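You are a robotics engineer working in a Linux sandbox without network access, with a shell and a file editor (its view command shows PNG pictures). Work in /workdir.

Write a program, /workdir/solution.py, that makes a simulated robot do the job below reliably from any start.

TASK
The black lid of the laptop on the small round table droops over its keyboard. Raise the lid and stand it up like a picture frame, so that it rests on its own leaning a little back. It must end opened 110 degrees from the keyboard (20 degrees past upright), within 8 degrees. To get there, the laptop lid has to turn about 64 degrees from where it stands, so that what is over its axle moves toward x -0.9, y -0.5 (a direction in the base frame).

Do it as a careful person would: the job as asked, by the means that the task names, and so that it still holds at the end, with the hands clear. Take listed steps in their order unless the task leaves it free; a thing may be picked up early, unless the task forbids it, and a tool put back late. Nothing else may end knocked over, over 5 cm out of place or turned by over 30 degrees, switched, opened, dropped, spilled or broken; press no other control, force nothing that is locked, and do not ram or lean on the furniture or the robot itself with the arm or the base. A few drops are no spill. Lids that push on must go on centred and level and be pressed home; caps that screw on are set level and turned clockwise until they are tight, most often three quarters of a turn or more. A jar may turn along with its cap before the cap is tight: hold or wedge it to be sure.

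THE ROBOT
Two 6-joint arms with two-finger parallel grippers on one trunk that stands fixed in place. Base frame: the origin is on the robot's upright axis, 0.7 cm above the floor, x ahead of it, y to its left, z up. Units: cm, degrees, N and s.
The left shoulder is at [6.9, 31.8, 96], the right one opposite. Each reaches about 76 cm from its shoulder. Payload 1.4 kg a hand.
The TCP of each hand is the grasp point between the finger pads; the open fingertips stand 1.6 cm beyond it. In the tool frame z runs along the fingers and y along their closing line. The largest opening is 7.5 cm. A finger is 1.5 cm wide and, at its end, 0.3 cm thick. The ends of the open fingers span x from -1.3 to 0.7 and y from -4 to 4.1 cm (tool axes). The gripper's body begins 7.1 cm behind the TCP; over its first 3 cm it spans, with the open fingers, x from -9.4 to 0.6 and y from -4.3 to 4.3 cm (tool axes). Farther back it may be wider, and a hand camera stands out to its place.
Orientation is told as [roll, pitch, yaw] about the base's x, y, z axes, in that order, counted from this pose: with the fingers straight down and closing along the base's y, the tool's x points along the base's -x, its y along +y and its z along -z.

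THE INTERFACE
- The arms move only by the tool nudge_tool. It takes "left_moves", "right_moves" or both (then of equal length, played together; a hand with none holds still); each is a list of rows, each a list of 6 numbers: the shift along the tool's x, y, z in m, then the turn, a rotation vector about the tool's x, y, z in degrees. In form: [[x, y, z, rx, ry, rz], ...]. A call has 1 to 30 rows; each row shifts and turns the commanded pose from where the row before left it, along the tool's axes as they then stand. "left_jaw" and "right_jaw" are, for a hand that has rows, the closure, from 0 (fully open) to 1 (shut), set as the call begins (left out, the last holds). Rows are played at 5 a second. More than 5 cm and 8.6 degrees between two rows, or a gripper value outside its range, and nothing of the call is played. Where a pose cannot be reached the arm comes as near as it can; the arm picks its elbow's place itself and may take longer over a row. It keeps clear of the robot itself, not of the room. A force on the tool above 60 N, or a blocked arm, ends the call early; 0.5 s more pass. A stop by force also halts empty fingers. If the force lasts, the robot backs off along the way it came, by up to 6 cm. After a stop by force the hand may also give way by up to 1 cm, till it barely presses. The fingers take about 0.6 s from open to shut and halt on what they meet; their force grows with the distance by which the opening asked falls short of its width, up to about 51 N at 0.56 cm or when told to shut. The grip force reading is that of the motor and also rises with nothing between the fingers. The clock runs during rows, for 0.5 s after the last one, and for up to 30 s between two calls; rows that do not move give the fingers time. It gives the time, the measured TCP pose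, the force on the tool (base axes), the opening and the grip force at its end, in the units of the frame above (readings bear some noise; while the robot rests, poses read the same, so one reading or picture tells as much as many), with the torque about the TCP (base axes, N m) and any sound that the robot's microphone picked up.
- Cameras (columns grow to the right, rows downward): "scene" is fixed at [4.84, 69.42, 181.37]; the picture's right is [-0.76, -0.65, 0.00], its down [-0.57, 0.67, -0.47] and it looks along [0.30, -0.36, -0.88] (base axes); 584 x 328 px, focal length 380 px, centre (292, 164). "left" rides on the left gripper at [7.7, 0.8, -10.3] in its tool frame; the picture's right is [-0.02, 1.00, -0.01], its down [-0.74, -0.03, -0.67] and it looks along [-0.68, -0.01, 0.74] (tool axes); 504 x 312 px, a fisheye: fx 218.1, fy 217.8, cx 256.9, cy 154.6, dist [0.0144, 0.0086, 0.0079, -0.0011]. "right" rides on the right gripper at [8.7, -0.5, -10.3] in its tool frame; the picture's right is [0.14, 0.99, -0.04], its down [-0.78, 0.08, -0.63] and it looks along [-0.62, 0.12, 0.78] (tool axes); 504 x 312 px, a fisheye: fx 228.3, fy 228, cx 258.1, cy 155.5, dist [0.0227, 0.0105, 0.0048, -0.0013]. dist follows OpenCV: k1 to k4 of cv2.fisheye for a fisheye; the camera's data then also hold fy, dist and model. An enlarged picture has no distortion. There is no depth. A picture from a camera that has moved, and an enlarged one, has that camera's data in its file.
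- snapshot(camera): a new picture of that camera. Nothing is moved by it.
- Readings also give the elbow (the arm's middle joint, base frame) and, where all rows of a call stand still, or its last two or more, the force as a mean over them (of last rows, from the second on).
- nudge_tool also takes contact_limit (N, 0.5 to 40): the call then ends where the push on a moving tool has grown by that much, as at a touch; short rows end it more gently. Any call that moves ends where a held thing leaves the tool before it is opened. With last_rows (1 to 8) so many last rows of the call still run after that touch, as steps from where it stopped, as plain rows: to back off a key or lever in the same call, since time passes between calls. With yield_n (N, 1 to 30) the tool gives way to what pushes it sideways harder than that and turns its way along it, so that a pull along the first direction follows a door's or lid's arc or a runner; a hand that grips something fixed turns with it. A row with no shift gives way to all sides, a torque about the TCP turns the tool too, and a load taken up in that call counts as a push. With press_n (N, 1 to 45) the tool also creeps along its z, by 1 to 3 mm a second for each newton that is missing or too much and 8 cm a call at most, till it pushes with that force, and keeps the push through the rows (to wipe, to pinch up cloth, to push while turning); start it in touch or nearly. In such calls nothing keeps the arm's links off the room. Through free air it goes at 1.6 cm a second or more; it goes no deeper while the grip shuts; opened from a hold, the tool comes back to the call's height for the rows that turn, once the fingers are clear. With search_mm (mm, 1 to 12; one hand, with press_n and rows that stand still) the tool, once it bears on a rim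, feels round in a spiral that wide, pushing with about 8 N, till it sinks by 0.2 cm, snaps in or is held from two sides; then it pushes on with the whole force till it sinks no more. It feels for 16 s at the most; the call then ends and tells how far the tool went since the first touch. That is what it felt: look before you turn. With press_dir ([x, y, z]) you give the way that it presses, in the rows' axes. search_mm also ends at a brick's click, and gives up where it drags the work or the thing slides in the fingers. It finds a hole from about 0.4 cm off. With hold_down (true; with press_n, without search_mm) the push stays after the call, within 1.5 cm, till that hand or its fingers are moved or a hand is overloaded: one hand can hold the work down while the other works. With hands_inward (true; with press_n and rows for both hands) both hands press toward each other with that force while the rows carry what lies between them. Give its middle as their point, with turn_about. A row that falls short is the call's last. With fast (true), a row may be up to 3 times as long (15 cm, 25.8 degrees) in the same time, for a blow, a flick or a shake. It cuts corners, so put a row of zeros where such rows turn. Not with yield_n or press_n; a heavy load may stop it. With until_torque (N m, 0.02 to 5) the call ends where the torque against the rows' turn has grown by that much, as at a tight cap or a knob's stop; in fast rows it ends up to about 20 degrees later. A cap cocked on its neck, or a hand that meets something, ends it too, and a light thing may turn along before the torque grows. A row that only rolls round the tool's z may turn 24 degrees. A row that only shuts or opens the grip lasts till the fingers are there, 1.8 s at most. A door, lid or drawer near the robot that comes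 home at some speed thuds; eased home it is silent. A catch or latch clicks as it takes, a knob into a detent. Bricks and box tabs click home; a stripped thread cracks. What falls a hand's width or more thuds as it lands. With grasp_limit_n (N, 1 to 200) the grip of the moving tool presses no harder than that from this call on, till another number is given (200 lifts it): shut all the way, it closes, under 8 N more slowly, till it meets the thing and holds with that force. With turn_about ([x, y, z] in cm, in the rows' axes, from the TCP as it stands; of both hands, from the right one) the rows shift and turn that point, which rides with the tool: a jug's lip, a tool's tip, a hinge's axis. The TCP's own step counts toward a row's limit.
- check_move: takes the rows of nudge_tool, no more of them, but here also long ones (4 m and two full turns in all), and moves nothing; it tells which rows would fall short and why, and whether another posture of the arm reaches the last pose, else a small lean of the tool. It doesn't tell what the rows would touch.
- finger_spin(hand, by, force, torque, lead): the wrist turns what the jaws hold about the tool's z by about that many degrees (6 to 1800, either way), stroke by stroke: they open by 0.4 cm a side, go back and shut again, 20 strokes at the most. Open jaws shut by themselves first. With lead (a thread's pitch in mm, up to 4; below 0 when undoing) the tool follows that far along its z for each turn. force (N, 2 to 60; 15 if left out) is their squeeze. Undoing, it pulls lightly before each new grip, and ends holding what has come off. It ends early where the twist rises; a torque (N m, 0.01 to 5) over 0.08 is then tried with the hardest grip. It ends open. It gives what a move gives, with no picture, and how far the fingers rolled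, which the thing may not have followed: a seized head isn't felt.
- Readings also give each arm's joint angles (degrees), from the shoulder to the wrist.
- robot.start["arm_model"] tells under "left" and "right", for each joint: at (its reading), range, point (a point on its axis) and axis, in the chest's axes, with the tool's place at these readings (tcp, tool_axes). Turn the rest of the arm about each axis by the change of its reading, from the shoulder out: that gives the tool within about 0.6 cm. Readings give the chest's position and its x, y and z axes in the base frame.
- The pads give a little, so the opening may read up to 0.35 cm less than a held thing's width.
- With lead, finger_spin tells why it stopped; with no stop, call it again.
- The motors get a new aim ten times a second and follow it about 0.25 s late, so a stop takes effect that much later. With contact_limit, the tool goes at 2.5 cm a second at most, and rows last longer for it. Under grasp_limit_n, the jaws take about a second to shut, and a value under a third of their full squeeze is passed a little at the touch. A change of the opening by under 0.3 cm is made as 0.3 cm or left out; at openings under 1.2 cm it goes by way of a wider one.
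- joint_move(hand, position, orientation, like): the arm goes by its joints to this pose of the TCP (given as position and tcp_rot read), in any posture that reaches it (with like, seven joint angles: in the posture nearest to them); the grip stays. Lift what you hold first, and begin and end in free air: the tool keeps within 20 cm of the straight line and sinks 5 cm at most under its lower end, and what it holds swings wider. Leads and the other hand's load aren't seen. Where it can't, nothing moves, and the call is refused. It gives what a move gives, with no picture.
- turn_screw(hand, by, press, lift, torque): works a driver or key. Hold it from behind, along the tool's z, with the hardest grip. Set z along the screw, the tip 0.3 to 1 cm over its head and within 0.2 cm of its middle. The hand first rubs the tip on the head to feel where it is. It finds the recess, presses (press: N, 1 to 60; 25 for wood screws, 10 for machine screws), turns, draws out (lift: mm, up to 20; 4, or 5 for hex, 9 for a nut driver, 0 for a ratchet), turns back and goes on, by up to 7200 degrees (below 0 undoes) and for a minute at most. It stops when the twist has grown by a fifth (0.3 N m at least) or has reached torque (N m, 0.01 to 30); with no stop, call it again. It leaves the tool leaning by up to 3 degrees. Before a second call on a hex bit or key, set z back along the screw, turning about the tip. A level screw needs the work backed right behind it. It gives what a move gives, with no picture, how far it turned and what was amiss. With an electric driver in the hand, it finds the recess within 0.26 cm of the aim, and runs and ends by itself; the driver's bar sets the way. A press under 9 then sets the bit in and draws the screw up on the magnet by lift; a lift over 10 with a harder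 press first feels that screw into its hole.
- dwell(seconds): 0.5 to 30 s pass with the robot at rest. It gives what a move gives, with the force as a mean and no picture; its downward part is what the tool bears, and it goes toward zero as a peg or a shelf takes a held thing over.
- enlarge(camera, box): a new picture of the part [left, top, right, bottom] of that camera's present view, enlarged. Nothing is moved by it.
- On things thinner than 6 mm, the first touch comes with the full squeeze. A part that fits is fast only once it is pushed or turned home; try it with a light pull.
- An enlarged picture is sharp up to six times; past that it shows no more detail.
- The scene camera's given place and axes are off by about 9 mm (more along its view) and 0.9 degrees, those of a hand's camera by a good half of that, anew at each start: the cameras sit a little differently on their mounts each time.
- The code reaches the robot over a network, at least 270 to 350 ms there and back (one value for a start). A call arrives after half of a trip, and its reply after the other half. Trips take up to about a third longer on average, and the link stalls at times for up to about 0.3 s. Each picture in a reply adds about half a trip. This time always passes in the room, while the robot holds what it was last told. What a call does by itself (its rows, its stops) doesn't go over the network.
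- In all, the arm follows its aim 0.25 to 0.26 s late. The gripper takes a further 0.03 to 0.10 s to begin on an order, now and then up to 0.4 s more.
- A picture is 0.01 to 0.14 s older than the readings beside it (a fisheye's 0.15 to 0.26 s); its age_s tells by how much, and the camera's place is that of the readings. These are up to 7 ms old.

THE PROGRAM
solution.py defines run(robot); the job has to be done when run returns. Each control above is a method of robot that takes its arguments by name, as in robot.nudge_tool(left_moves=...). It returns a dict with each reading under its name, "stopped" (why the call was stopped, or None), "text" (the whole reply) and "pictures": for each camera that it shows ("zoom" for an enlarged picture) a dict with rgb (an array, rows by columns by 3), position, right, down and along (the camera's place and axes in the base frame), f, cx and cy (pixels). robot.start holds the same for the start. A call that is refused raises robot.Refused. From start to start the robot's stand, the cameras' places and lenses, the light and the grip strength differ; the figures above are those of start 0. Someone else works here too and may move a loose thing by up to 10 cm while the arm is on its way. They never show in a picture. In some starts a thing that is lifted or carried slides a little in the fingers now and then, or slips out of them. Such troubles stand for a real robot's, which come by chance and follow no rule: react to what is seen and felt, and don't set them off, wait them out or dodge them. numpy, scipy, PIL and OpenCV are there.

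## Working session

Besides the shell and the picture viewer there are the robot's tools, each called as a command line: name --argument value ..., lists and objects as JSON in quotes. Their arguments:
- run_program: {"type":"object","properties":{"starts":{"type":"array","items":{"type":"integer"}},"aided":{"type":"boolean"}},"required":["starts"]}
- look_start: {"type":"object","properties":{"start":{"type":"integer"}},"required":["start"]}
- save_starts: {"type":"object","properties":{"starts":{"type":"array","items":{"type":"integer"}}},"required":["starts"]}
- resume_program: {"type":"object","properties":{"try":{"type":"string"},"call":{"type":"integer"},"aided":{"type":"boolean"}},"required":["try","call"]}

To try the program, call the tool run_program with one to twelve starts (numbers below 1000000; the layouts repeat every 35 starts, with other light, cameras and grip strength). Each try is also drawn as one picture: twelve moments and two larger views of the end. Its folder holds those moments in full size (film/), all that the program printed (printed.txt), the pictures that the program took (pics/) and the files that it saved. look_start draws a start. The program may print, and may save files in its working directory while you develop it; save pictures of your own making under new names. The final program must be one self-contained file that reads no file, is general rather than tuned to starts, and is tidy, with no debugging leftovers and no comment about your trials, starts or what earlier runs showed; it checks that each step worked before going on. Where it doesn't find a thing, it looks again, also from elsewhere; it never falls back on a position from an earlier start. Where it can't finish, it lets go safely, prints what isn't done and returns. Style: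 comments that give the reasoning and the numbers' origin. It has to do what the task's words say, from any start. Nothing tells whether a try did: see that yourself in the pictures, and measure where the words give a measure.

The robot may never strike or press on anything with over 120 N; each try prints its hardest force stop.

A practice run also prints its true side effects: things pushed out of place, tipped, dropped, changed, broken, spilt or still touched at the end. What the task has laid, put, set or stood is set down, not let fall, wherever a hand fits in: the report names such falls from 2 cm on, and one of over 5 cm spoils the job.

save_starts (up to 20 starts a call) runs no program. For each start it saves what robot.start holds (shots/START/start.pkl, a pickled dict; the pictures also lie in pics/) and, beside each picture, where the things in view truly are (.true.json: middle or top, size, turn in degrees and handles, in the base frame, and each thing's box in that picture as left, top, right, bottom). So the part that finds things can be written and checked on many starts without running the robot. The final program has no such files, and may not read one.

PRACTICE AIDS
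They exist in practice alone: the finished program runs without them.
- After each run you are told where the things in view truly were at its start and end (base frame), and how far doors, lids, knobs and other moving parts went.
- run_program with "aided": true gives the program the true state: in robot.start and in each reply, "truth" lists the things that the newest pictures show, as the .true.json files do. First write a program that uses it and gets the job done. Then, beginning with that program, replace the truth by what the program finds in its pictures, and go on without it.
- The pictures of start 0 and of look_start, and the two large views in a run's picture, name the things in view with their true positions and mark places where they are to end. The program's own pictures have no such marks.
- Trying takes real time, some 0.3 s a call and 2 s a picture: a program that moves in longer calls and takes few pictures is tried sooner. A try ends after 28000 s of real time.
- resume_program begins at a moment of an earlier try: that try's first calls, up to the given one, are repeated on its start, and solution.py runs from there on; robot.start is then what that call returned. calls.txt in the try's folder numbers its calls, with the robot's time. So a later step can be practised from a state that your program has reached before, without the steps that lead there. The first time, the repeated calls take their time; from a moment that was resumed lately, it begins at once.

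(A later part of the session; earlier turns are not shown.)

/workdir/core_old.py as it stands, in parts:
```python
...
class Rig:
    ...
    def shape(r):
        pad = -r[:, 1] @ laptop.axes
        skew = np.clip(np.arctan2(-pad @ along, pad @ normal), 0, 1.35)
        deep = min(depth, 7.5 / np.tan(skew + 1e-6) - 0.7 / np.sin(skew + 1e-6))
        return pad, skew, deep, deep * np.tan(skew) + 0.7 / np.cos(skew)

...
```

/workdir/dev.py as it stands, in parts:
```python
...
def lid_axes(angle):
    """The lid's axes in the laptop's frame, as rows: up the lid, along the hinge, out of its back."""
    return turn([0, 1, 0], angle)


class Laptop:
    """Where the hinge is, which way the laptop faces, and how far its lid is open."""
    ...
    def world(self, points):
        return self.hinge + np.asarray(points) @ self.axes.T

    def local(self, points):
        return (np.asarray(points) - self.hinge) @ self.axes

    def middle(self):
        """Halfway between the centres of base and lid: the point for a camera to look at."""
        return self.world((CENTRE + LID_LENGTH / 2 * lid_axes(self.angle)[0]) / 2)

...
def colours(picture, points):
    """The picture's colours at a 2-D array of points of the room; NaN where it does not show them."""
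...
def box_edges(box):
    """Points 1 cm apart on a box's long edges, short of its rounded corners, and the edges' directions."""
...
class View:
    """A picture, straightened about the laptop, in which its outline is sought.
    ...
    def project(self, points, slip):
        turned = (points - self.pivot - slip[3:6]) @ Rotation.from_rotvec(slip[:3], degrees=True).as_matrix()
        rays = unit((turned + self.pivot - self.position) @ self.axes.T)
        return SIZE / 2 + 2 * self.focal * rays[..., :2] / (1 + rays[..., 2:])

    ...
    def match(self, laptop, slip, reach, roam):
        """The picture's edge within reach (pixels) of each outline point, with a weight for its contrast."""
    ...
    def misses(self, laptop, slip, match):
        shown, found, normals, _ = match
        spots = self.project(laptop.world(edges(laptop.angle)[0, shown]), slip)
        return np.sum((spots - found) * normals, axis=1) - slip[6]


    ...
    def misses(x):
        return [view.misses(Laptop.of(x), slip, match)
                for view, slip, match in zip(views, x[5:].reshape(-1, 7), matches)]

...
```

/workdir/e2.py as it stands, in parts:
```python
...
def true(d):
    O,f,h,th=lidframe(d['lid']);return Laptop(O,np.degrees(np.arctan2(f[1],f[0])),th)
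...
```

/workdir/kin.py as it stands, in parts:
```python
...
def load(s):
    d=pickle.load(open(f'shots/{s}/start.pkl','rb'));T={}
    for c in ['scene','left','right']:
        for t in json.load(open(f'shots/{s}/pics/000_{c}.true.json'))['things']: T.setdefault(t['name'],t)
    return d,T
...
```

run_program --starts '[0,3,9,12]' --aided true

```text
start 0: the program ran to its end; ended at 275 s after 155 calls; force stops 0; side effects: none; picture: runs/036_start0/film.png
truly, at the start (base frame, cm): laptop lid middle [54.3, 36.7, 83.3], turned to 46.4 degrees (shut 0.0, open 130.0); parts carton middle [35.3, 61.0, 78.2], turned 170.0 degrees; parts box lid middle [34.1, 50.2, 78.0], turned 127.0 degrees; small parts box middle [34.1, 50.2, 75.7], turned 127.0 degrees; water bottle middle [49.2, 60.5, 86.9], turned 95.0 degrees; bottle cap middle [49.2, 60.5, 101.8], turned 95.0 degrees; small screwdriver middle [23.1, 29.1, 74.0], turned -65.0 degrees; supplies carton middle [66.2, -37.1, 60.9], turned 131.0 degrees
truly, at the end (base frame, cm): laptop lid middle [43.3, 28.7, 85.2], turned to 109.6 degrees (shut 0.0, open 130.0); bottle cap middle [49.2, 60.5, 101.8], turned 95.0 degrees; parts box lid middle [34.1, 50.2, 78.0], turned 127.0 degrees; water bottle middle [49.2, 60.5, 86.9], turned 95.0 degrees; laptop cable plug middle [62.0, 20.8, 74.1], turned -153.0 degrees; adapter lead middle [65.6, 16.1, 72.8]; laptop power key middle [44.6, 43.1, 74.9], slid to -0.0 (shut 0.0, open 0.1)
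truly, parts that move: laptop lid turns from 0 (shut) to 130 (open) degrees: 46.4 at the start, 46 to 110.2 on the way, 109.6 at the end; laptop power key slides from 0 (shut) to 1 (open) mm: -0 at the start, -0 to -0 on the way, -0 at the end
Done: the lid stands at 111 degrees.
T35 46(0 0)0|L-0 46(0 0)0|46(-8 0)-4|L+1 46(-8 0)-4|46(-15 -1)-9|P 110(-16 -1)-9|G 110(-16 -1)-9|110(-2 -2)-2| err 0.8 1.2 1.0 1.3 12.1 sh 0.38 cpu 52

start 3: the program ran to its end; ended at 319 s after 188 calls; force stops 0; side effects: usb cable was pushed out of place; picture: runs/036_start3/film.png
truly, at the start (base frame, cm): laptop lid middle [58.7, -4.1, 85.5], turned to 60.4 degrees (shut 0.0, open 130.0); parts carton middle [57.6, 28.2, 78.8], turned 101.0 degrees; parts box lid middle [56.1, 18.8, 78.7], turned 89.0 degrees; adapter lead middle [58.3, -26.2, 74.3]; small parts box middle [56.1, 18.8, 76.4], turned 89.0 degrees; laptop cable plug middle [58.2, -20.1, 74.8], turned 164.0 degrees; usb adapter middle [62.6, -29.4, 71.1], turned 6.0 degrees; small screwdriver middle [34.7, -2.1, 74.8], turned 104.0 degrees; small screwdriver middle [27.8, 4.3, 74.8], turned -59.0 degrees; water bottle middle [71.2, 16.3, 87.6], turned 93.0 degrees; usb cable middle [69.6, -17.1, 74.9]; bottle cap middle [71.2, 16.3, 102.5], turned 93.0 degrees; laptop middle [64.9, -5.9, 74.8], turned 164.0 degrees
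truly, at the end (base frame, cm): laptop lid middle [49.2, -2.2, 85.7], turned to 112.6 degrees (shut 0.0, open 130.0); bottle cap middle [71.2, 16.3, 102.5], turned 93.0 degrees; laptop cable plug middle [58.6, -20.6, 74.8], turned 166.0 degrees; adapter lead middle [58.1, -26.7, 73.9]; water bottle middle [71.2, 16.3, 87.6], turned 93.0 degrees; parts box lid middle [56.1, 18.8, 78.7], turned 89.0 degrees
truly, parts that move: laptop lid turns from 0 (shut) to 130 (open) degrees: 60.4 at the start, 60.2 to 113.1 on the way, 112.6 at the end; laptop power key slides from 0 (shut) to 1 (open) mm: -0 at the start, -0 to -0 on the way, -0 at the end
Done: the lid stands at 114 degrees.
T24 60(0 0)0|W 64(0 0)-1|P 64(0 0)1|D-2 63(-8 -1)4|D-6 63(-12 -1)5|P 113(-12 -1)5|G 113(-12 -1)5|113(0 0)1| err 1.0 0.9 0.2 0.8 1.7 sh 0.64 cpu 39

start 9: the program ran to its end; ended at 105 s after 63 calls; force stops 0; side effects: none; picture: runs/036_start9/film.png
truly, at the start (base frame, cm): laptop lid middle [51.5, 39.7, 86.0], turned to 64.4 degrees (shut 0.0, open 130.0); parts carton middle [32.9, 65.9, 78.8], turned 93.0 degrees; parts box lid middle [35.8, 55.4, 78.8], turned 122.0 degrees; small parts box middle [35.8, 55.4, 76.6], turned 122.0 degrees; water bottle middle [43.4, 62.5, 87.8], turned 131.0 degrees; bottle cap middle [43.4, 62.5, 102.6], turned 131.0 degrees; supplies carton middle [65.2, -32.8, 61.8], turned 131.0 degrees; small screwdriver middle [22.6, 30.7, 74.8], turned -13.0 degrees; small screwdriver middle [26.5, 25.9, 74.8], turned 169.0 degrees
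truly, at the end (base frame, cm): laptop lid middle [42.2, 34.8, 86.2], turned to 107.7 degrees (shut 0.0, open 130.0); bottle cap middle [43.4, 62.5, 102.6], turned 131.0 degrees; water bottle middle [43.4, 62.5, 87.8], turned 131.0 degrees; laptop cable plug middle [60.8, 27.2, 75.0], turned -152.0 degrees; adapter lead middle [65.2, 22.8, 74.7]; parts box lid middle [35.8, 55.4, 78.8], turned 122.0 degrees; laptop power key middle [42.9, 49.2, 75.8], slid to -0.0 (shut 0.0, open 0.1)
truly, parts that move: laptop lid turns from 0 (shut) to 130 (open) degrees: 64.4 at the start, 64.4 to 107.7 on the way, 107.7 at the end; laptop power key slides from 0 (shut) to 1 (open) mm: -0 at the start, -0 to -0 on the way, -0 at the end
Done: the lid stands at 110 degrees.
T0 64(0 0)0|L-0 64(0 0)0|85(0 0)0|G 85(0 0)0|108(-2 0)0| err 1.2 0.2 0.1 0.7 2.0 sh 0.56 cpu 26

start 12: the program ran to its end; ended at 334 s after 192 calls; force stops 0; side effects: none; picture: runs/036_start12/film.png
truly, at the start (base frame, cm): laptop lid middle [63.2, -3.7, 85.3], turned to 62.1 degrees (shut 0.0, open 130.0); parts carton middle [60.1, 29.1, 78.1], turned 84.0 degrees; parts box lid middle [58.9, 18.2, 78.3], turned 109.0 degrees; small screwdriver middle [33.4, 11.7, 74.3], turned -48.0 degrees; small parts box middle [58.9, 18.2, 76.0], turned 109.0 degrees; adapter lead middle [65.4, -25.7, 74.0]; laptop cable plug middle [64.7, -19.7, 74.4], turned 170.0 degrees; small screwdriver middle [39.8, -2.2, 74.3], turned 116.0 degrees; water bottle middle [70.2, 20.7, 87.2], turned 85.0 degrees; bottle cap middle [70.2, 20.7, 102.1], turned 85.0 degrees; laptop middle [69.8, -4.8, 74.4], turned 170.0 degrees
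truly, at the end (base frame, cm): laptop lid middle [51.5, -2.8, 85.6], turned to 108.8 degrees (shut 0.0, open 130.0); bottle cap middle [70.2, 20.7, 102.1], turned 85.0 degrees; laptop cable plug middle [60.5, -20.9, 74.4], turned 166.0 degrees; water bottle middle [70.2, 20.7, 87.2], turned 85.0 degrees; adapter lead middle [60.5, -26.9, 73.5]; parts box lid middle [58.9, 18.2, 78.3], turned 109.0 degrees; laptop power key middle [61.8, 7.3, 75.2], slid to -0.0 (shut 0.0, open 0.1)
truly, parts that move: laptop lid turns from 0 (shut) to 130 (open) degrees: 62.1 at the start, 61.9 to 108.9 on the way, 108.8 at the end; laptop power key slides from 0 (shut) to 1 (open) mm: -0 at the start, -0 to -0 on the way, -0 at the end
Done: the lid stands at 109 degrees.
T52 62(0 0)0|W 62(-1 0)0|D+2 62(-5 0)6|D-2 62(-11 -1)4|W 63(-11 -1)3|P 109(-12 -1)3|G 109(-12 -1)3|109(-3 -2)-4| err 1.1 0.3 0.4 0.6 2.8 sh 0.57 cpu 40
```

View /workdir/runs/036_start3/film.png

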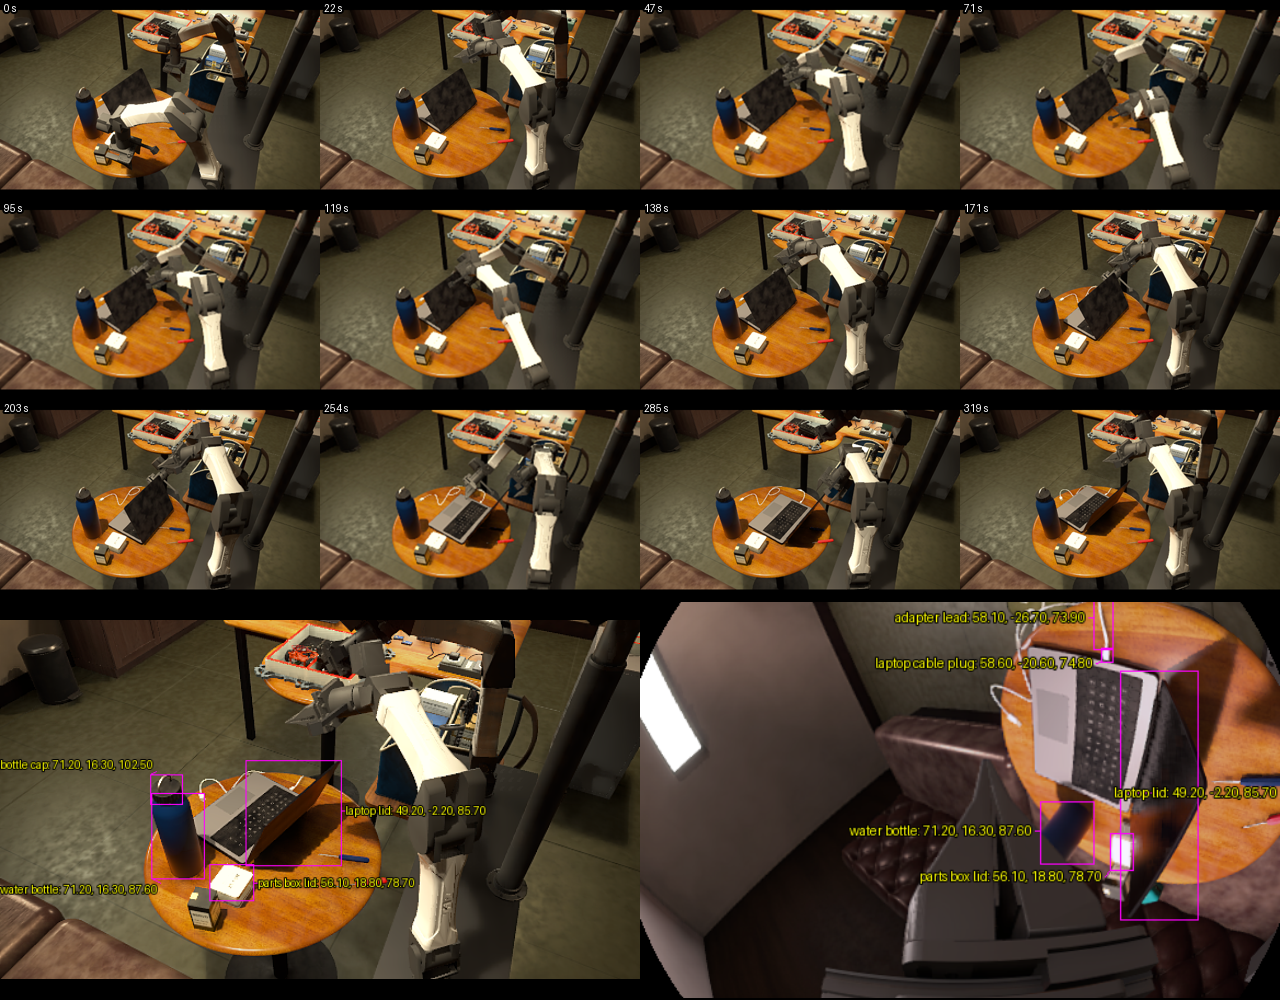

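```bash
cd /workdir && grep -h sight runs/036_start0/log.txt runs/036_start12/log.txt; python - <<'EOF'
import pickle,numpy as np,dev
np.set_printoptions(precision=1,suppress=True)
for s in (3,12,0):
  D=pickle.load(open(f'runs/036_start{s}/data.pkl','rb'));L=dev.Laptop.of(D[0]['true'])
  for d in D:
    T={}
    for t in d['things']:
        t=t.get('things',[]) if isinstance(t,dict) else t
        for x in t:T[x['name']]=x
    print(s,L.local(d['true'][:3])[:2],' '.join(f"{n[:9]} {L.local(T[n].get('centre') or T[n].get('middle'))}" for n in T if n in('usb cable','usb adapter','adapter lead')))
print({k:v for k,v in T.items() if 'usb' in k})
EOF
```

```text
sight 46(0 0)0 err [ 0.1 -0.3 -0.8 -1.2  0.3] shares [0.77 0.85 0.76]
sight 46(0 0)0 err [ 0.4 -0.1 -1.  -0.9  0.6] shares [0.82 0.86 0.88]
sight 46(0 0)0 err [ 0.5 -0.2 -1.  -0.9  0.8] shares [0.83 0.87]
sight 46(-8 0)-4 err [ 0.4  0.  -1.  -0.9  0.7] shares [0.85 0.82 0.89]
sight 46(-8 0)-4 err [ 0.5  0.1 -1.  -0.8  0.8] shares [0.78 0.83]
sight 46(-15 -1)-9 err [ 0.1  0.1 -1.  -0.6  0.3] shares [0.87 0.86 0.75]
sight 46(-15 -1)-9 err [-0.4  0.3 -1.  -0.8  0.6] shares [0.89 0.68]
sight 110(-16 -1)-9 err [ 0.1  0.7 -1.  -1.   0.8] shares [0.62 0.41]
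sight 110(-16 -1)-9 err [-0.7  1.2 -1.  -1.3 12.1] shares [0.56 0.38]
sight 110(-16 -1)-9 err [ 0.2  0.6 -1.  -0.8  0.9] shares [0.61 0.56]
sight 110(-16 -1)-9 err [ 0.5  0.5 -1.  -1.   0.9] shares [0.59 0.63 0.49]
sight 110(-16 -1)-9 err [ 0.8  0.1 -1.  -0.8  1.4] shares [0.61 0.64]
sight 110(-2 -2)-2 err [ 0.6  0.2 -1.  -0.4  1.1] shares [0.61 0.58 0.65]
sight 62(0 0)0 err [-1.2 -0.5 -0.5 -0.3 -2.5] shares [0.59 0.63 0.8 ]
sight 62(0 0)0 err [-1.  -0.  -0.4 -0.  -2. ] shares [0.57 0.62 0.9 ]
sight 62(0 0)0 err [-1.1  0.1 -0.4 -0.2 -2.4] shares [0.88 0.9 ]
sight 62(-1 0)0 err [-0.9  0.3 -0.4 -0.6 -2.5] shares [0.87 0.86]
sight 62(-5 0)6 err [-1.   0.1 -0.4 -0.5 -2.8] shares [0.78 0.83]
sight 62(-11 -1)4 err [-0.9  0.3 -0.4 -0.6 -2.5] shares [0.77 0.82]
sight 63(-11 -1)3 err [-0.9  0.3 -0.4 -0.3 -2.3] shares [0.75 0.83]
sight 109(-12 -1)3 err [-0.2  0.3 -0.4 -0.  -0.2] shares [0.44 0.57]
sight 109(-12 -1)3 err [-0.2  0.3 -0.4  0.2 -0.4] shares [0.28 0.6  0.57]
sight 109(-12 -1)3 err [-0.3  0.2 -0.4 -0.1 -1. ] shares [0.17 0.59]
sight 109(-3 -2)-4 err [ 0.   0.3 -0.4 -0.1 -0. ] shares [0.32 0.61 0.56]
3 [0. 0.] adapter l [ 10.7 -21.4  -1.2] usb cable [19.1 -9.5 -0.6] usb adapt [ 15.7 -23.3  -4.4]
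3 [0. 0.] adapter l [ 10.7 -21.4  -1.2] usb cable [19.1 -9.5 -0.6] usb adapt [ 15.7 -23.3  -4.4]
3 [0. 0.] adapter l [ 10.7 -21.4  -1.2] usb adapt [ 15.7 -23.3  -4.4] usb cable [19.1 -9.5 -0.6]
3 [-0.4  0.1] usb cable [ 19.1 -10.   -0.7] adapter l [ 10.1 -21.4  -1.1] usb adapt [ 14.9 -23.9  -4.4]
3 [ 0.3 -0.5] usb cable [ 20.3 -10.3  -0.9] adapter l [ 11.1 -21.7  -1.5] usb adapt [ 15.6 -23.6  -5.3]
3 [-8.3 -1.3] adapter l [  3.8 -22.3  -0.8] usb cable [ 19.1 -11.6  -1.7] usb adapt [  9.3 -25.6  -3. ]
3 [-12.   -1.6] adapter l [  0.5 -22.2  -0.7] usb adapt [  6.2 -25.8  -2.2] usb cable [ 18.2 -11.8  -1.5]
3 [-12.   -1.6] adapter l [  0.5 -22.2  -0.7] usb adapt [  6.2 -25.8  -2.2] usb cable [ 18.2 -11.8  -1.5]
3 [-12.   -1.6] adapter l [  0.5 -22.2  -0.7] usb adapt [  6.2 -25.8  -2.2]
3 [-12.   -1.6] adapter l [  0.5 -22.2  -0.7] usb adapt [  6.2 -25.8  -2.2]
3 [ 0.3 -0.6] adapter l [ 10.6 -21.9  -1.6]
12 [0. 0.] adapter l [ 10.7 -21.3  -1.1]
12 [0. 0.] adapter l [ 10.7 -21.3  -1.1]
12 [0. 0.] adapter l [ 10.7 -21.3  -1.1] usb adapt [ 15.7 -23.3  -4.3] usb cable [22.8 -7.7 -1.1]
12 [-0.7  0.1] adapter l [ 10.2 -21.3  -1.1] usb cable [22.8 -7.8 -1.2] usb adapt [ 15.5 -23.5  -4.1]
12 [-4.9 -1.1] adapter l [  8.  -21.4  -0.9] usb adapt [ 13.7 -24.1  -3.2] usb cable [23.3 -8.2 -1.8]
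12 [-10.5  -1.5] adapter l [  1.9 -22.1  -0.5] usb adapt [  7.9 -25.1  -1.7] usb cable [21.7 -9.5 -1.4]
12 [-11.   -1.3] adapter l [  1.2 -22.1  -0.6] usb adapt [  7.2 -25.3  -1.8] usb cable [21.3 -9.7 -1.4]
12 [-11.6  -1.3] adapter l [  0.3 -22.1  -0.6] usb adapt [  6.3 -25.5  -1.8] usb cable [ 21.  -10.   -1.4]
12 [-11.6  -1.3] adapter l [  0.3 -22.1  -0.6] usb adapt [  6.3 -25.5  -1.8]
12 [-11.6  -1.3] adapter l [  0.3 -22.1  -0.6] usb adapt [  6.3 -25.5  -1.8]
12 [-2.8 -1.4] adapter l [  6.  -23.3  -1.6]
0 [0. 0.] 
0 [0. 0.] adapter l [ 10.6 -21.4  -1.1] usb cable [20.2 -9.4 -0.9]
0 [0. 0.] usb cable [20.2 -9.4 -0.9] adapter l [ 10.6 -21.4  -1.1] usb adapt [ 15.5 -23.5  -4.3]
0 [-7.6  0.4] adapter l [  1.4 -21.9  -0.7] usb adapt [  6.6 -25.9  -2.3]
0 [-7.6  0.4] usb cable [ 17.7 -11.9  -1.1] adapter l [  1.4 -21.9  -0.7] usb adapt [  6.6 -25.9  -2.3]
0 [-15.3   1.2] adapter l [ -8.2 -21.7  -0.8] usb adapt [ -3.4 -26.2  -2.4]
0 [-15.3   1.2] adapter l [ -8.2 -21.7  -0.8] usb adapt [ -3.4 -26.2  -2.4] usb cable [ 13.5 -14.4  -1.4]
0 [-15.4   1.3] adapter l [ -8.2 -21.7  -0.8] usb adapt [ -3.4 -26.2  -2.4] usb cable [ 13.5 -14.4  -1.4]
0 [-15.4   1.3] adapter l [ -8.2 -21.7  -0.8] usb adapt [ -3.4 -26.2  -2.4] usb cable [ 13.5 -14.4  -1.4]
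0 [-15.4   1.3] adapter l [ -8.2 -21.7  -0.8] usb adapt [ -3.4 -26.2  -2.4] usb cable [ 13.5 -14.4  -1.4]
0 [-15.4   1.3] adapter l [ -8.2 -21.7  -0.8] usb adapt [ -3.4 -26.2  -2.4]
0 [-15.4   1.3] adapter l [ -8.2 -21.7  -0.8] usb adapt [ -3.4 -26.2  -2.4]
0 [-1.8 -1.9] adapter l [  7.5 -23.6  -2. ]
{}
```

```bash
cd /workdir && cat > top.py <<'EOF'
import pickle,numpy as np,dev,cv2,sys
from scipy.spatial.transform import Rotation as Rot
def top(d,L,c='right',k=6):
    i=list(d['views']).index(c);slip=d['slips'][i];pv=d['views'][c][0]
    f,h=np.mgrid[38:-14:-1/k,20:-34:-1/k];P=L.world(np.dstack([f,h,f*0-1]))
    P=(P-pv-slip[3:6])@Rot.from_rotvec(slip[:3],degrees=True).as_matrix()+pv
    im=np.nan_to_num(dev.colours(d['pics'][c],P));im=(255*(im/255)**.7).astype(np.uint8)
    cv2.rectangle(im,(int((20-14.8)*k),int((38-22.9)*k)),(int(34.8*k),38*k),(0,255,0),1);return im
if __name__=='__main__':
    rows=[]
    for r in sys.argv[1:]:
        D=[d for d in pickle.load(open(f'runs/{r}/data.pkl','rb')) if len(d['views'])==3];L=dev.Laptop.of(D[1]['fit'])
        rows.append(np.hstack([top(d,L) for d in (D[1],D[-2],D[-1])]))
    cv2.imwrite('pics/v.png',np.vstack(rows)[...,::-1])
EOF
python top.py 036_start3 036_start12 036_start0
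```

```text
(no output)
```

View /workdir/pics/v.png

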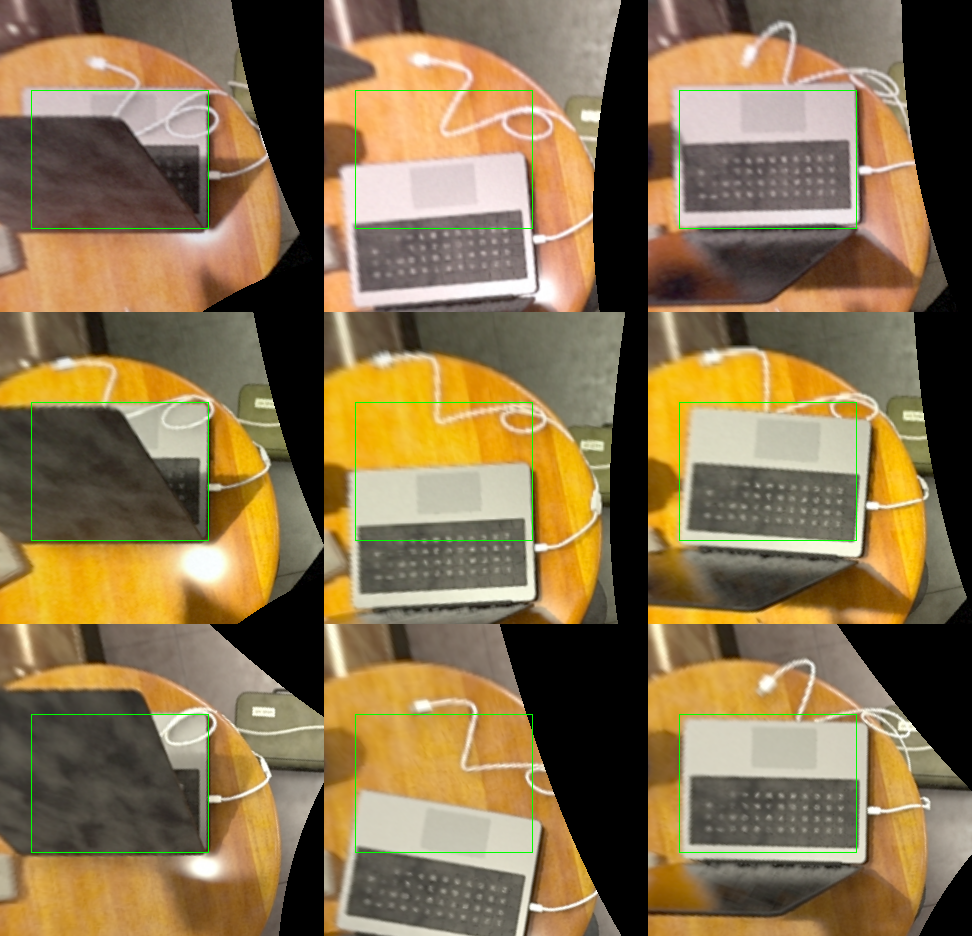

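```bash
cd /workdir && cat > ov.py <<'EOF'
import os;os.environ['OMP_NUM_THREADS']='1';os.environ['OPENBLAS_NUM_THREADS']='1'
import pickle,numpy as np,build,dev,cv2,sys
np.set_printoptions(precision=2,suppress=True,linewidth=200)
def views(d): return [dev.View(d['pics'][c],dev.Laptop.of(d['near']).middle(),*v) for c,v in d['views'].items()]
def draw(v,L,slip,label='',k=2,half=95):
    m=v.match(L,slip,2,False);off=v.misses(L,slip,m);su=m[3]*np.exp(-off**2);_,spots,_=v.draw(L,slip)
    im=(255*(np.nan_to_num(v.rgb).clip(0,255)/255)**.6).astype(np.uint8);im=cv2.resize(im,None,fx=k,fy=k,interpolation=cv2.INTER_CUBIC)
    for p,s in zip(spots,su): cv2.circle(im,tuple(int(x) for x in (p+.5)*k),1,(0,255,0) if s>.5 else (255,0,0),-1)
    c=((spots.min(0)+spots.max(0))/2).clip(half,dev.SIZE-half).astype(int)*k;im=im[c[1]-half*k:c[1]+half*k,c[0]-half*k:c[0]+half*k].copy()
    cv2.putText(im,label+' %.2f'%su.mean(),(3,14),0,.45,(0,255,255));return im
if __name__=='__main__':
    rows=[]
    for a in sys.argv[1:]:
        r,i=a.split(':');d=pickle.load(open(f'runs/{r}/data.pkl','rb'))[int(i)]
        ims=[draw(v,dev.Laptop.of(d['fit']),s,a) for v,s in zip(views(d),d['slips'])];rows.append(np.hstack((ims+[ims[0]*0])[:3]))
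    cv2.imwrite('pics/v.png',np.vstack(rows)[...,::-1])
EOF
python ov.py 036_start0:10 036_start12:-1 036_start12:1
```

```text
(no output)
```

View /workdir/pics/v.png

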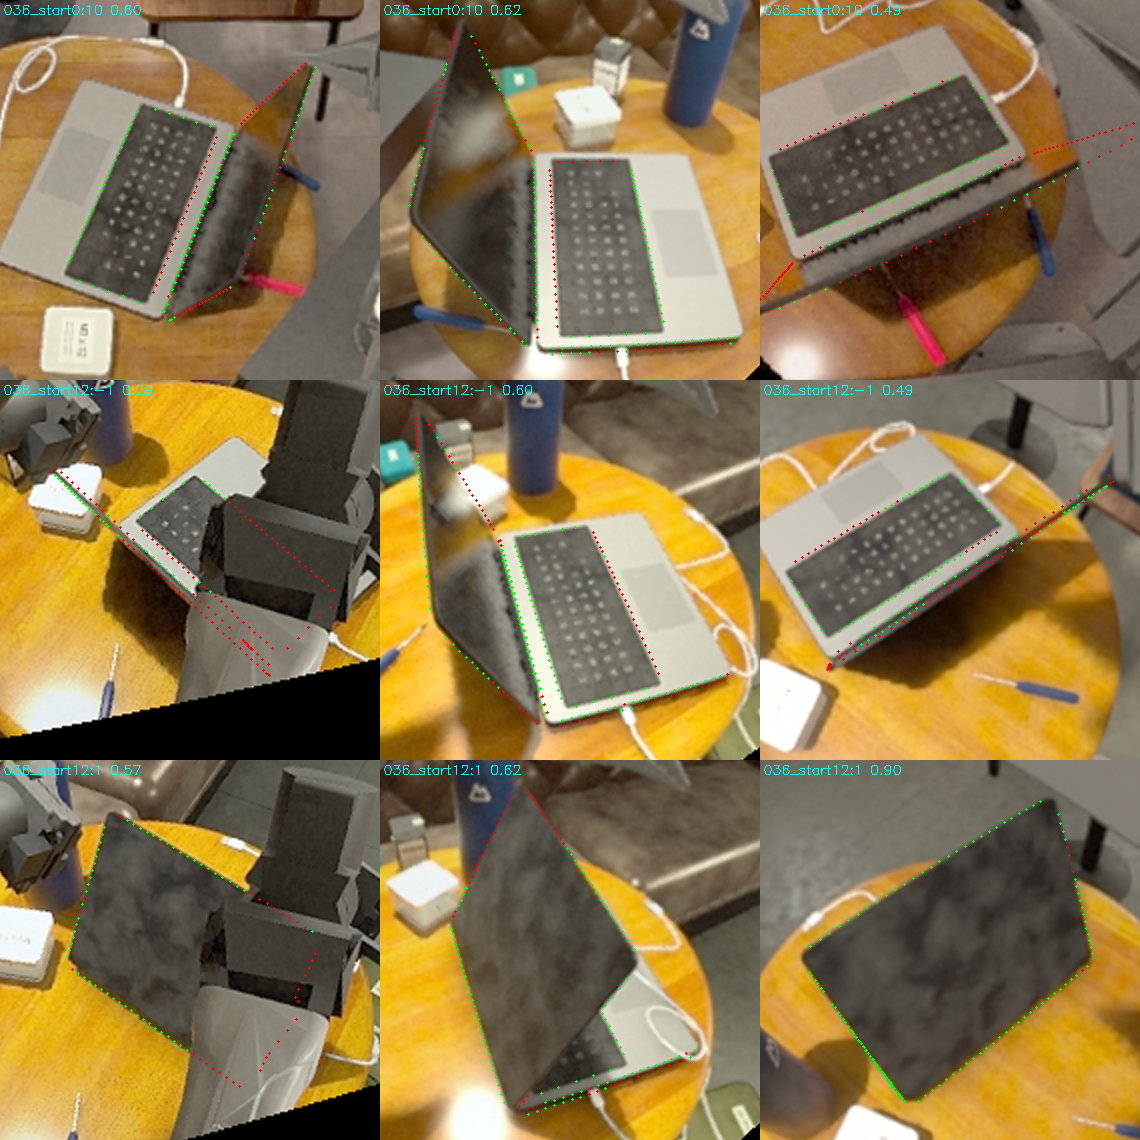

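```bash
cd /workdir && cat > cal.py <<'EOF'
from ov import *
import glob,json
from scipy.optimize import least_squares
from scipy.sparse import lil_matrix
print({tuple(t['size']) for f in glob.glob('shots/*/pics/*.true.json') for t in (lambda j:j['things'] if isinstance(j,dict) else j)(json.load(open(f))) if t['name']=='laptop'})
nl=dev.LID_EDGES.shape[1];nb=dev.box_edges(dev.BASE).shape[1];P0=np.vstack([dev.LID_EDGES[0],dev.BASE_EDGES[0]])
names=[];M=[]
for nm,box,sl in(('lid',dev.LID,slice(0,nl)),('base',dev.BASE,slice(nl,nl+nb)),('keys',dev.KEYS,slice(nl+nb,None))):
    for ax in range(3):
        for e in range(2):
            m=np.zeros_like(P0);m[sl,ax]=np.abs(P0[sl,ax]-box[e,ax])<.01
            if nm=='keys' and ax==2 and e:continue
            names.append((nm,ax,box[e,ax]));M.append(m)
M=np.array(M);V=[]
for r in sorted(sum((glob.glob(f'runs/{a}_*') for a in sys.argv[1:]),[])):
    D=pickle.load(open(r+'/data.pkl','rb'))
    for d in(D[1],D[-1]):
        if d['true'] is None:continue
        L=dev.Laptop.of(d['true']);F=dev.Laptop.of(d['fit'])
        for v,s in zip(views(d),d['slips']):
            m=v.match(F,s,3,False);v.maps=v.rgb=v.light=v.red=None;V.append((v,L,s,m,dev.HAND_DOUBT if np.linalg.norm(v.pivot-v.position)>1 else dev.SCENE_DOUBT))
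n=len(M)
def res(x):
    P=P0+np.tensordot(x[:n],M,1);out=[x[:n]/.2]
    for (v,L,_,(sh,fo,no,w),db),s in zip(V,x[n:].reshape(-1,7)):
        Q=np.vstack([P[:nl]@dev.lid_axes(L.angle),P[nl:]])[sh];off=((v.project(L.world(Q),s)-fo)*no).sum(1)-s[6]
        out+= [w*off/(1+off**2)**.35,s/db]
    return np.concatenate(out)
x0=np.r_[np.zeros(n),np.ravel([v[2] for v in V])];S=lil_matrix((len(res(x0)),len(x0)));S[:,:n]=1;i=n
for k,v in enumerate(V): j=i+len(v[3][0])+7;S[i:j,n+7*k:n+7*k+7]=1;i=j
r=least_squares(res,x0,jac_sparsity=S,max_nfev=40)
for (nm,ax,v),dx in zip(names,r.x):print(nm,ax,'%.2f -> %.2f'%(v,v+dx),end='; ')
print((res(x0)**2).sum(),2*r.cost,'bloom',r.x[n+6::7].reshape(-1,3).mean(0),r.x[n+6::7].std())
EOF
python cal.py 036
```

```text
{(22.8, 1.5, 29.6)}
lid 0 0.00 -> -0.23; lid 0 22.30 -> 22.17; lid 1 -14.80 -> -14.84; lid 1 14.80 -> 14.73; lid 2 0.13 -> 0.42; lid 2 0.83 -> 0.89; base 0 0.10 -> 0.01; base 0 22.90 -> 22.90; base 1 -14.80 -> -14.88; base 1 14.80 -> 14.79; base 2 -1.50 -> -1.52; base 2 0.00 -> 0.30; keys 0 2.00 -> 2.33; keys 0 13.55 -> 13.37; keys 1 -13.55 -> -13.58; keys 1 13.55 -> 13.52; keys 2 0.00 -> 0.00; 3741.2284041730563 593.6619823121712 bloom [ 0.02 -0.06  0.01] 0.20971368848289773
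```

```bash
cd /workdir && python try2.py "R(16,1)" "guide|pinched" | head -24 | cut -c1-210; python try2.py "R(7,1)" "pull|straddled" | head -18 | cut -c1-230
```

```text
pinched  w0.7| th 106.5 d(-5.2 0.9) yaw 8.1 tilt 1.9 f0>lid [-33 -4 -12] f1>lid [33 5 11]
guide l0 -0 l1 0 l2 -0 l3 -0 l4 0 l5 -2 w0.7| th 106.5 d(-5.2 0.9) yaw 8.1 tilt 1.1 f0>lid [-33 1 -12] f1>lid [34 1 9]
guide l0 -1 l1 1 l2 0 l3 -1 l4 1 l5 -4 w0.8| th 106.5 d(-4.9 0.8) yaw 6.9 tilt 0.0 f0>lid [-33 -2 -10] f1>lid [35 4 6]
guide l0 -1 l1 1 l2 0 l3 -3 l4 2 l5 -5 w0.8| th 106.5 d(-3.4 0.0) yaw 1.5 tilt 0.0 f0>lid [-31 0 -13] f1>lid [36 2 7]
guide l0 -1 l1 2 l2 1 l3 -4 l4 3 l5 -6 w0.8| th 106.5 d(-3.3 0.0) yaw 1.3 tilt 0.0 f0>lid [-30 -4 -15] f1>lid [36 6 9]
guide l0 -1 l1 2 l2 1 l3 -5 l4 4 l5 -6 w0.8| th 106.5 d(-2.9 -0.2) yaw -0.1 tilt 0.0 f0>lid [-30 0 -15] f1>lid [37 3 7]
pinched  w0.7| th 106.5 d(-2.9 -0.2) yaw -0.2 tilt 1.6 f0>lid [-33 1 -12] f1>lid [33 -0 11]
guide l0 -0 l1 0 l2 -0 l3 -0 l4 0 l5 -0 w0.7| th 106.5 d(-2.9 -0.2) yaw -0.2 tilt 1.5 f0>lid [-33 0 -13] f1>lid [33 0 10]
guide l0 -0 l1 1 l2 0 l3 -1 l4 1 l5 -1 w0.8| th 106.5 d(-2.9 -0.2) yaw -0.2 tilt 0.9 f0>lid [-32 1 -13] f1>lid [34 1 9]
guide l0 -0 l1 1 l2 0 l3 -2 l4 2 l5 -1 w0.8| th 106.5 d(-2.8 -0.2) yaw -0.2 tilt 0.0 f0>lid [-31 2 -14] f1>lid [35 0 9]
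guide l0 -1 l1 2 l2 0 l3 -2 l4 2 l5 -1 w0.8| th 106.5 d(-2.8 -0.2) yaw -0.2 tilt 0.0 f0>lid [-31 2 -15] f1>lid [35 1 8]
pinched  w0.7| th 106.5 d(-2.9 -0.2) yaw -0.2 tilt 1.6 f0>lid [-33 1 -12] f1>lid [33 0 11]
guide l0 -0 l1 0 l2 -0 l3 -1 l4 0 l5 -0 w0.7| th 106.5 d(-2.9 -0.2) yaw -0.2 tilt 1.4 f0>lid [-33 0 -13] f1>lid [33 0 10]
guide l0 -0 l1 1 l2 0 l3 -2 l4 1 l5 -1 w0.7| th 106.5 d(-2.8 -0.2) yaw -0.2 tilt 1.0 f0>lid [-32 1 -13] f1>lid [34 0 9]
guide l0 -0 l1 1 l2 0 l3 -2 l4 1 l5 -1 w0.8| th 106.5 d(-2.8 -0.2) yaw -0.2 tilt 0.1 f0>lid [-34 -1 -9] f1>lid [36 2 4]
guide l0 -0 l1 2 l2 0 l3 -3 l4 2 l5 -1 w0.8| th 106.5 d(-2.8 -0.2) yaw -0.2 tilt 0.0 f0>lid [-31 1 -15] f1>lid [35 0 9]
pinched  w0.7| th 106.5 d(-2.8 -0.2) yaw -0.2 tilt 1.7 f0>lid [-33 1 -12] f1>lid [33 -0 11]
guide l0 0 l1 0 l2 -0 l3 -1 l4 0 l5 -0 w0.7| th 106.5 d(-2.8 -0.2) yaw -0.2 tilt 1.4 f0>lid [-33 -0 -13] f1>lid [33 0 10]
guide l0 -0 l1 1 l2 0 l3 -2 l4 1 l5 -1 w0.8| th 106.5 d(-2.8 -0.2) yaw -0.2 tilt 0.4 f0>lid [-33 0 -11] f1>lid [35 1 7]
guide l0 -0 l1 1 l2 0 l3 -3 l4 1 l5 -1 w0.8| th 106.5 d(-2.8 -0.2) yaw -0.2 tilt 0.0 f0>lid [-31 1 -14] f1>lid [35 -0 8]
guide l0 -0 l1 2 l2 0 l3 -4 l4 2 l5 -1 w0.8| th 106.5 d(-2.8 -0.2) yaw -0.2 tilt 0.0 f0>lid [-31 1 -15] f1>lid [36 0 8]
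ok 16,1 t1.6 p0.77 m0.51 |W 61(0 0)0|D+2 60(-5 1)7|P 106(-5 1)8|G 106(-3 -0)-0|G 106(-3 -0)-0|G 106(-3 -0)-0|G 107(-3 -0)-0| tilt 2 {(rightcam, lid): 2} 
straddled skew 45 est 43 r 225 w7.5| th 46.6 d(-17.5 -0.9) yaw -6.0 tilt 0.0 f0>lid [-7 1 1] rf1>base [2 0 -20]
pull j4 60 s 43 T 0 sh 100 est 45 r 232 z -0 w7.5| th 46.6 d(-17.5 -1.0) yaw -6.0 tilt 0.0 f0>lid [-8 1 2] rf1>base [3 0 -21]
pull j4 65 s 43 T 6 sh 100 est 45 r 232 z -0 w7.5| th 46.7 d(-17.5 -1.0) yaw -6.0 tilt 0.0 f0>lid [-12 2 -1] rf1>base [4 0 -21]
pull j4 70 s 43 T 11 sh 100 est 45 r 232 z -0 w7.5| th 46.7 d(-17.5 -1.0) yaw -6.0 tilt 0.0 f0>lid [-14 2 -2] rf1>base [5 -0 -21]
pull j4 73 s 43 T 16 sh 100 est 45 r 232 z -0 w7.5| th 46.7 d(-17.5 -1.0) yaw -6.0 tilt 0.0 f0>lid [-19 1 -2] rf1>base [6 0 -22]
pull j4 76 s 44 T 21 sh 100 est 45 r 232 z -0 w6.8| th 46.8 d(-17.5 -1.0) yaw -6.0 tilt 0.0 f0>lid [-21 1 -2] rf1>base [6 1 -22]
pull j4 77 s 44 T 22 sh 100 est 46 r 231 z 2 w6.1| th 47.1 d(-17.6 -1.0) yaw -6.0 tilt 0.9 f0>lid [-30 4 1] f1>lid [7 -1 -3] rf1>base [6 0 -22]
pull j4 77 s 43 T 24 sh 100 est 49 r 230 z 7 w5.3| th 48.1 d(-17.6 -1.0) yaw -5.9 tilt 2.8 f0>lid [-33 7 5] f1>lid [10 -3 -13] rf1>base [6 0 -22]
pull j4 75 s 41 T 24 sh 100 est 47 r 231 z 2 w5.9| th 48.2 d(-17.5 -1.0) yaw -5.9 tilt 0.9 f0>lid [-27 3 5] f1>lid [5 0 -8] rf1>base [5 -1 -21]
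pull j4 79 s 43 T 30 sh 100 est 47 r 231 z 2 w5.9| th 48.4 d(-17.5 -1.0) yaw -5.9 tilt 0.7 f0>lid [-33 6 -0] f1>lid [8 -2 -7] rf1>base [5 -0 -21]
pull j4 82 s 43 T 35 sh 100 est 47 r 231 z 2 w5.9| th 48.6 d(-17.5 -1.0) yaw -5.9 tilt 0.7 f0>lid [-39 6 -5] f1>lid [12 -2 -5] rf1>base [6 0 -21]
pull j4 84 s 43 T 40 sh 100 est 48 r 231 z 2 w5.7| th 48.7 d(-17.5 -1.0) yaw -5.9 tilt 1.0 f0>lid [-45 7 -7] f1>lid [16 -3 -7] rf1>base [7 1 -23]
pull j4 83 s 42 T 44 sh 100 est 50 r 230 z 7 w5.3| th 48.8 d(-17.6 -1.0) yaw -5.9 tilt 2.7 f0>lid [-49 7 -8] f1>lid [20 -3 -7] rf1>base [8 3 -24]
pull j4 85 s 41 T 46 sh 100 est 53 r 229 z 14 w4.8| th 49.0 d(-17.7 -1.0) yaw -5.8 tilt 5.5 f0>lid [-53 8 -12] f1>lid [23 -5 -6] rf1>base [10 4 -25]
pull j4 82 s 39 T 47 sh 100 est 56 r 228 z 19 w4.4| th 49.9 d(-17.9 -0.9) yaw -5.6 tilt 7.8 f0>lid [-50 -5 -9] f1>lid [25 7 -8] rf1>base [8 1 -24]
straddled skew 42 est 47 r 224 w7.5| th 50.4 d(-17.7 -1.0) yaw -5.8 tilt 0.0 f0>lid [-7 1 1] rf1>base [3 1 -19]
pull j4 59 s 39 T 0 sh 100 est 49 r 233 z 0 w7.5| th 50.5 d(-17.7 -1.0) yaw -5.8 tilt 0.0 f0>lid [-8 1 2] rf1>base [3 1 -22]
pull j4 64 s 40 T 6 sh 100 est 49 r 233 z 0 w7.5| th 50.5 d(-17.7 -1.0) yaw -5.8 tilt 0.0 f0>lid [-11 1 -1] rf1>base [4 0 -22]Traceback (most recent call last):
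  File "/workdir/try2.py", line 35, in <module>
    if isinstance(A,dict): print(one(verbose=sys.argv[2],**A))
                                 ~~~^^^^^^^^^^^^^^^^^^^^^^^^^
  File "/workdir/try2.py", line 22, in one
    with contextlib.redirect_stdout(buf): dev.run(s)
                                          ~~~~~~~^^^
  File "/workdir/dev.py", line 1009, in run
    job.work()
    ~~~~~~~~^^
  File "/workdir/dev.py", line 992, in work
    if not self.step():
           ~~~~~~~~~^^
  File "/workdir/dev.py", line 970, in step
    self.raise_lid()
    ~~~~~~~~~~~~~~^^
  File "/workdir/dev.py", line 960, in raise_lid
    self.stiff |= not (self.wedge() if may_wedge else self.pull(sparing=may_drag))
                                                      ~~~~~~~~~^^^^^^^^^^^^^^^^^^
  File "/workdir/try2.py", line 18, in wrap
    try: return f(j,*a,**k)
                ~^^^^^^^^^^
  File "/workdir/dev.py", line 860, in pull
    LOG(self, 'pull', j4=left.aim[3], s=skew, T=torque * 10, sh=share * 100, est=angle, r=radius * 10, z=10 * lifted)
    ~~~^^^^^^^^^^^^^^^^^^^^^^^^^^^^^^^^^^^^^^^^^^^^^^^^^^^^^^^^^^^^^^^^^^^^^^^^^^^^^^^^^^^^^^^^^^^^^^^^^^^^^^^^^^^^^^
  File "/workdir/try2.py", line 13, in log
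    if verbose and re.match(verbose,tag):print(tag,' '.join('%s %.0f'%x for x in k.items()),'w%.1f|'%(j.left.width),re.sub(r'\S*>table \[.*?\]@\[.*?\]|left|ight|\.(?=[ \]])'+('' if P.get('at') else r'|@\[.*?\]'),'',s.show()).replace('  ',' ').replace('  ',' ').replace('[ ','['),file=out)
                                         ~~~~~^^^^^^^^^^^^^^^^^^^^^^^^^^^^^^^^^^^^^^^^^^^^^^^^^^^^^^^^^^^^^^^^^^^^^^^^^^^^^^^^^^^^^^^^^^^^^^^^^^^^^^^^^^^^^^^^^^^^^^^^^^^^^^^^^^^^^^^^^^^^^^^^^^^^^^^^^^^^^^^^^^^^^^^^^^^^^^^^^^^^^^^^^^^^^^^^^^^^^^^^^^^^^^^^^^^^^^^^^^^^^^^^^^^^^^^^^^^^^^^^^^
BrokenPipeError: [Errno 32] Broken pipe
```

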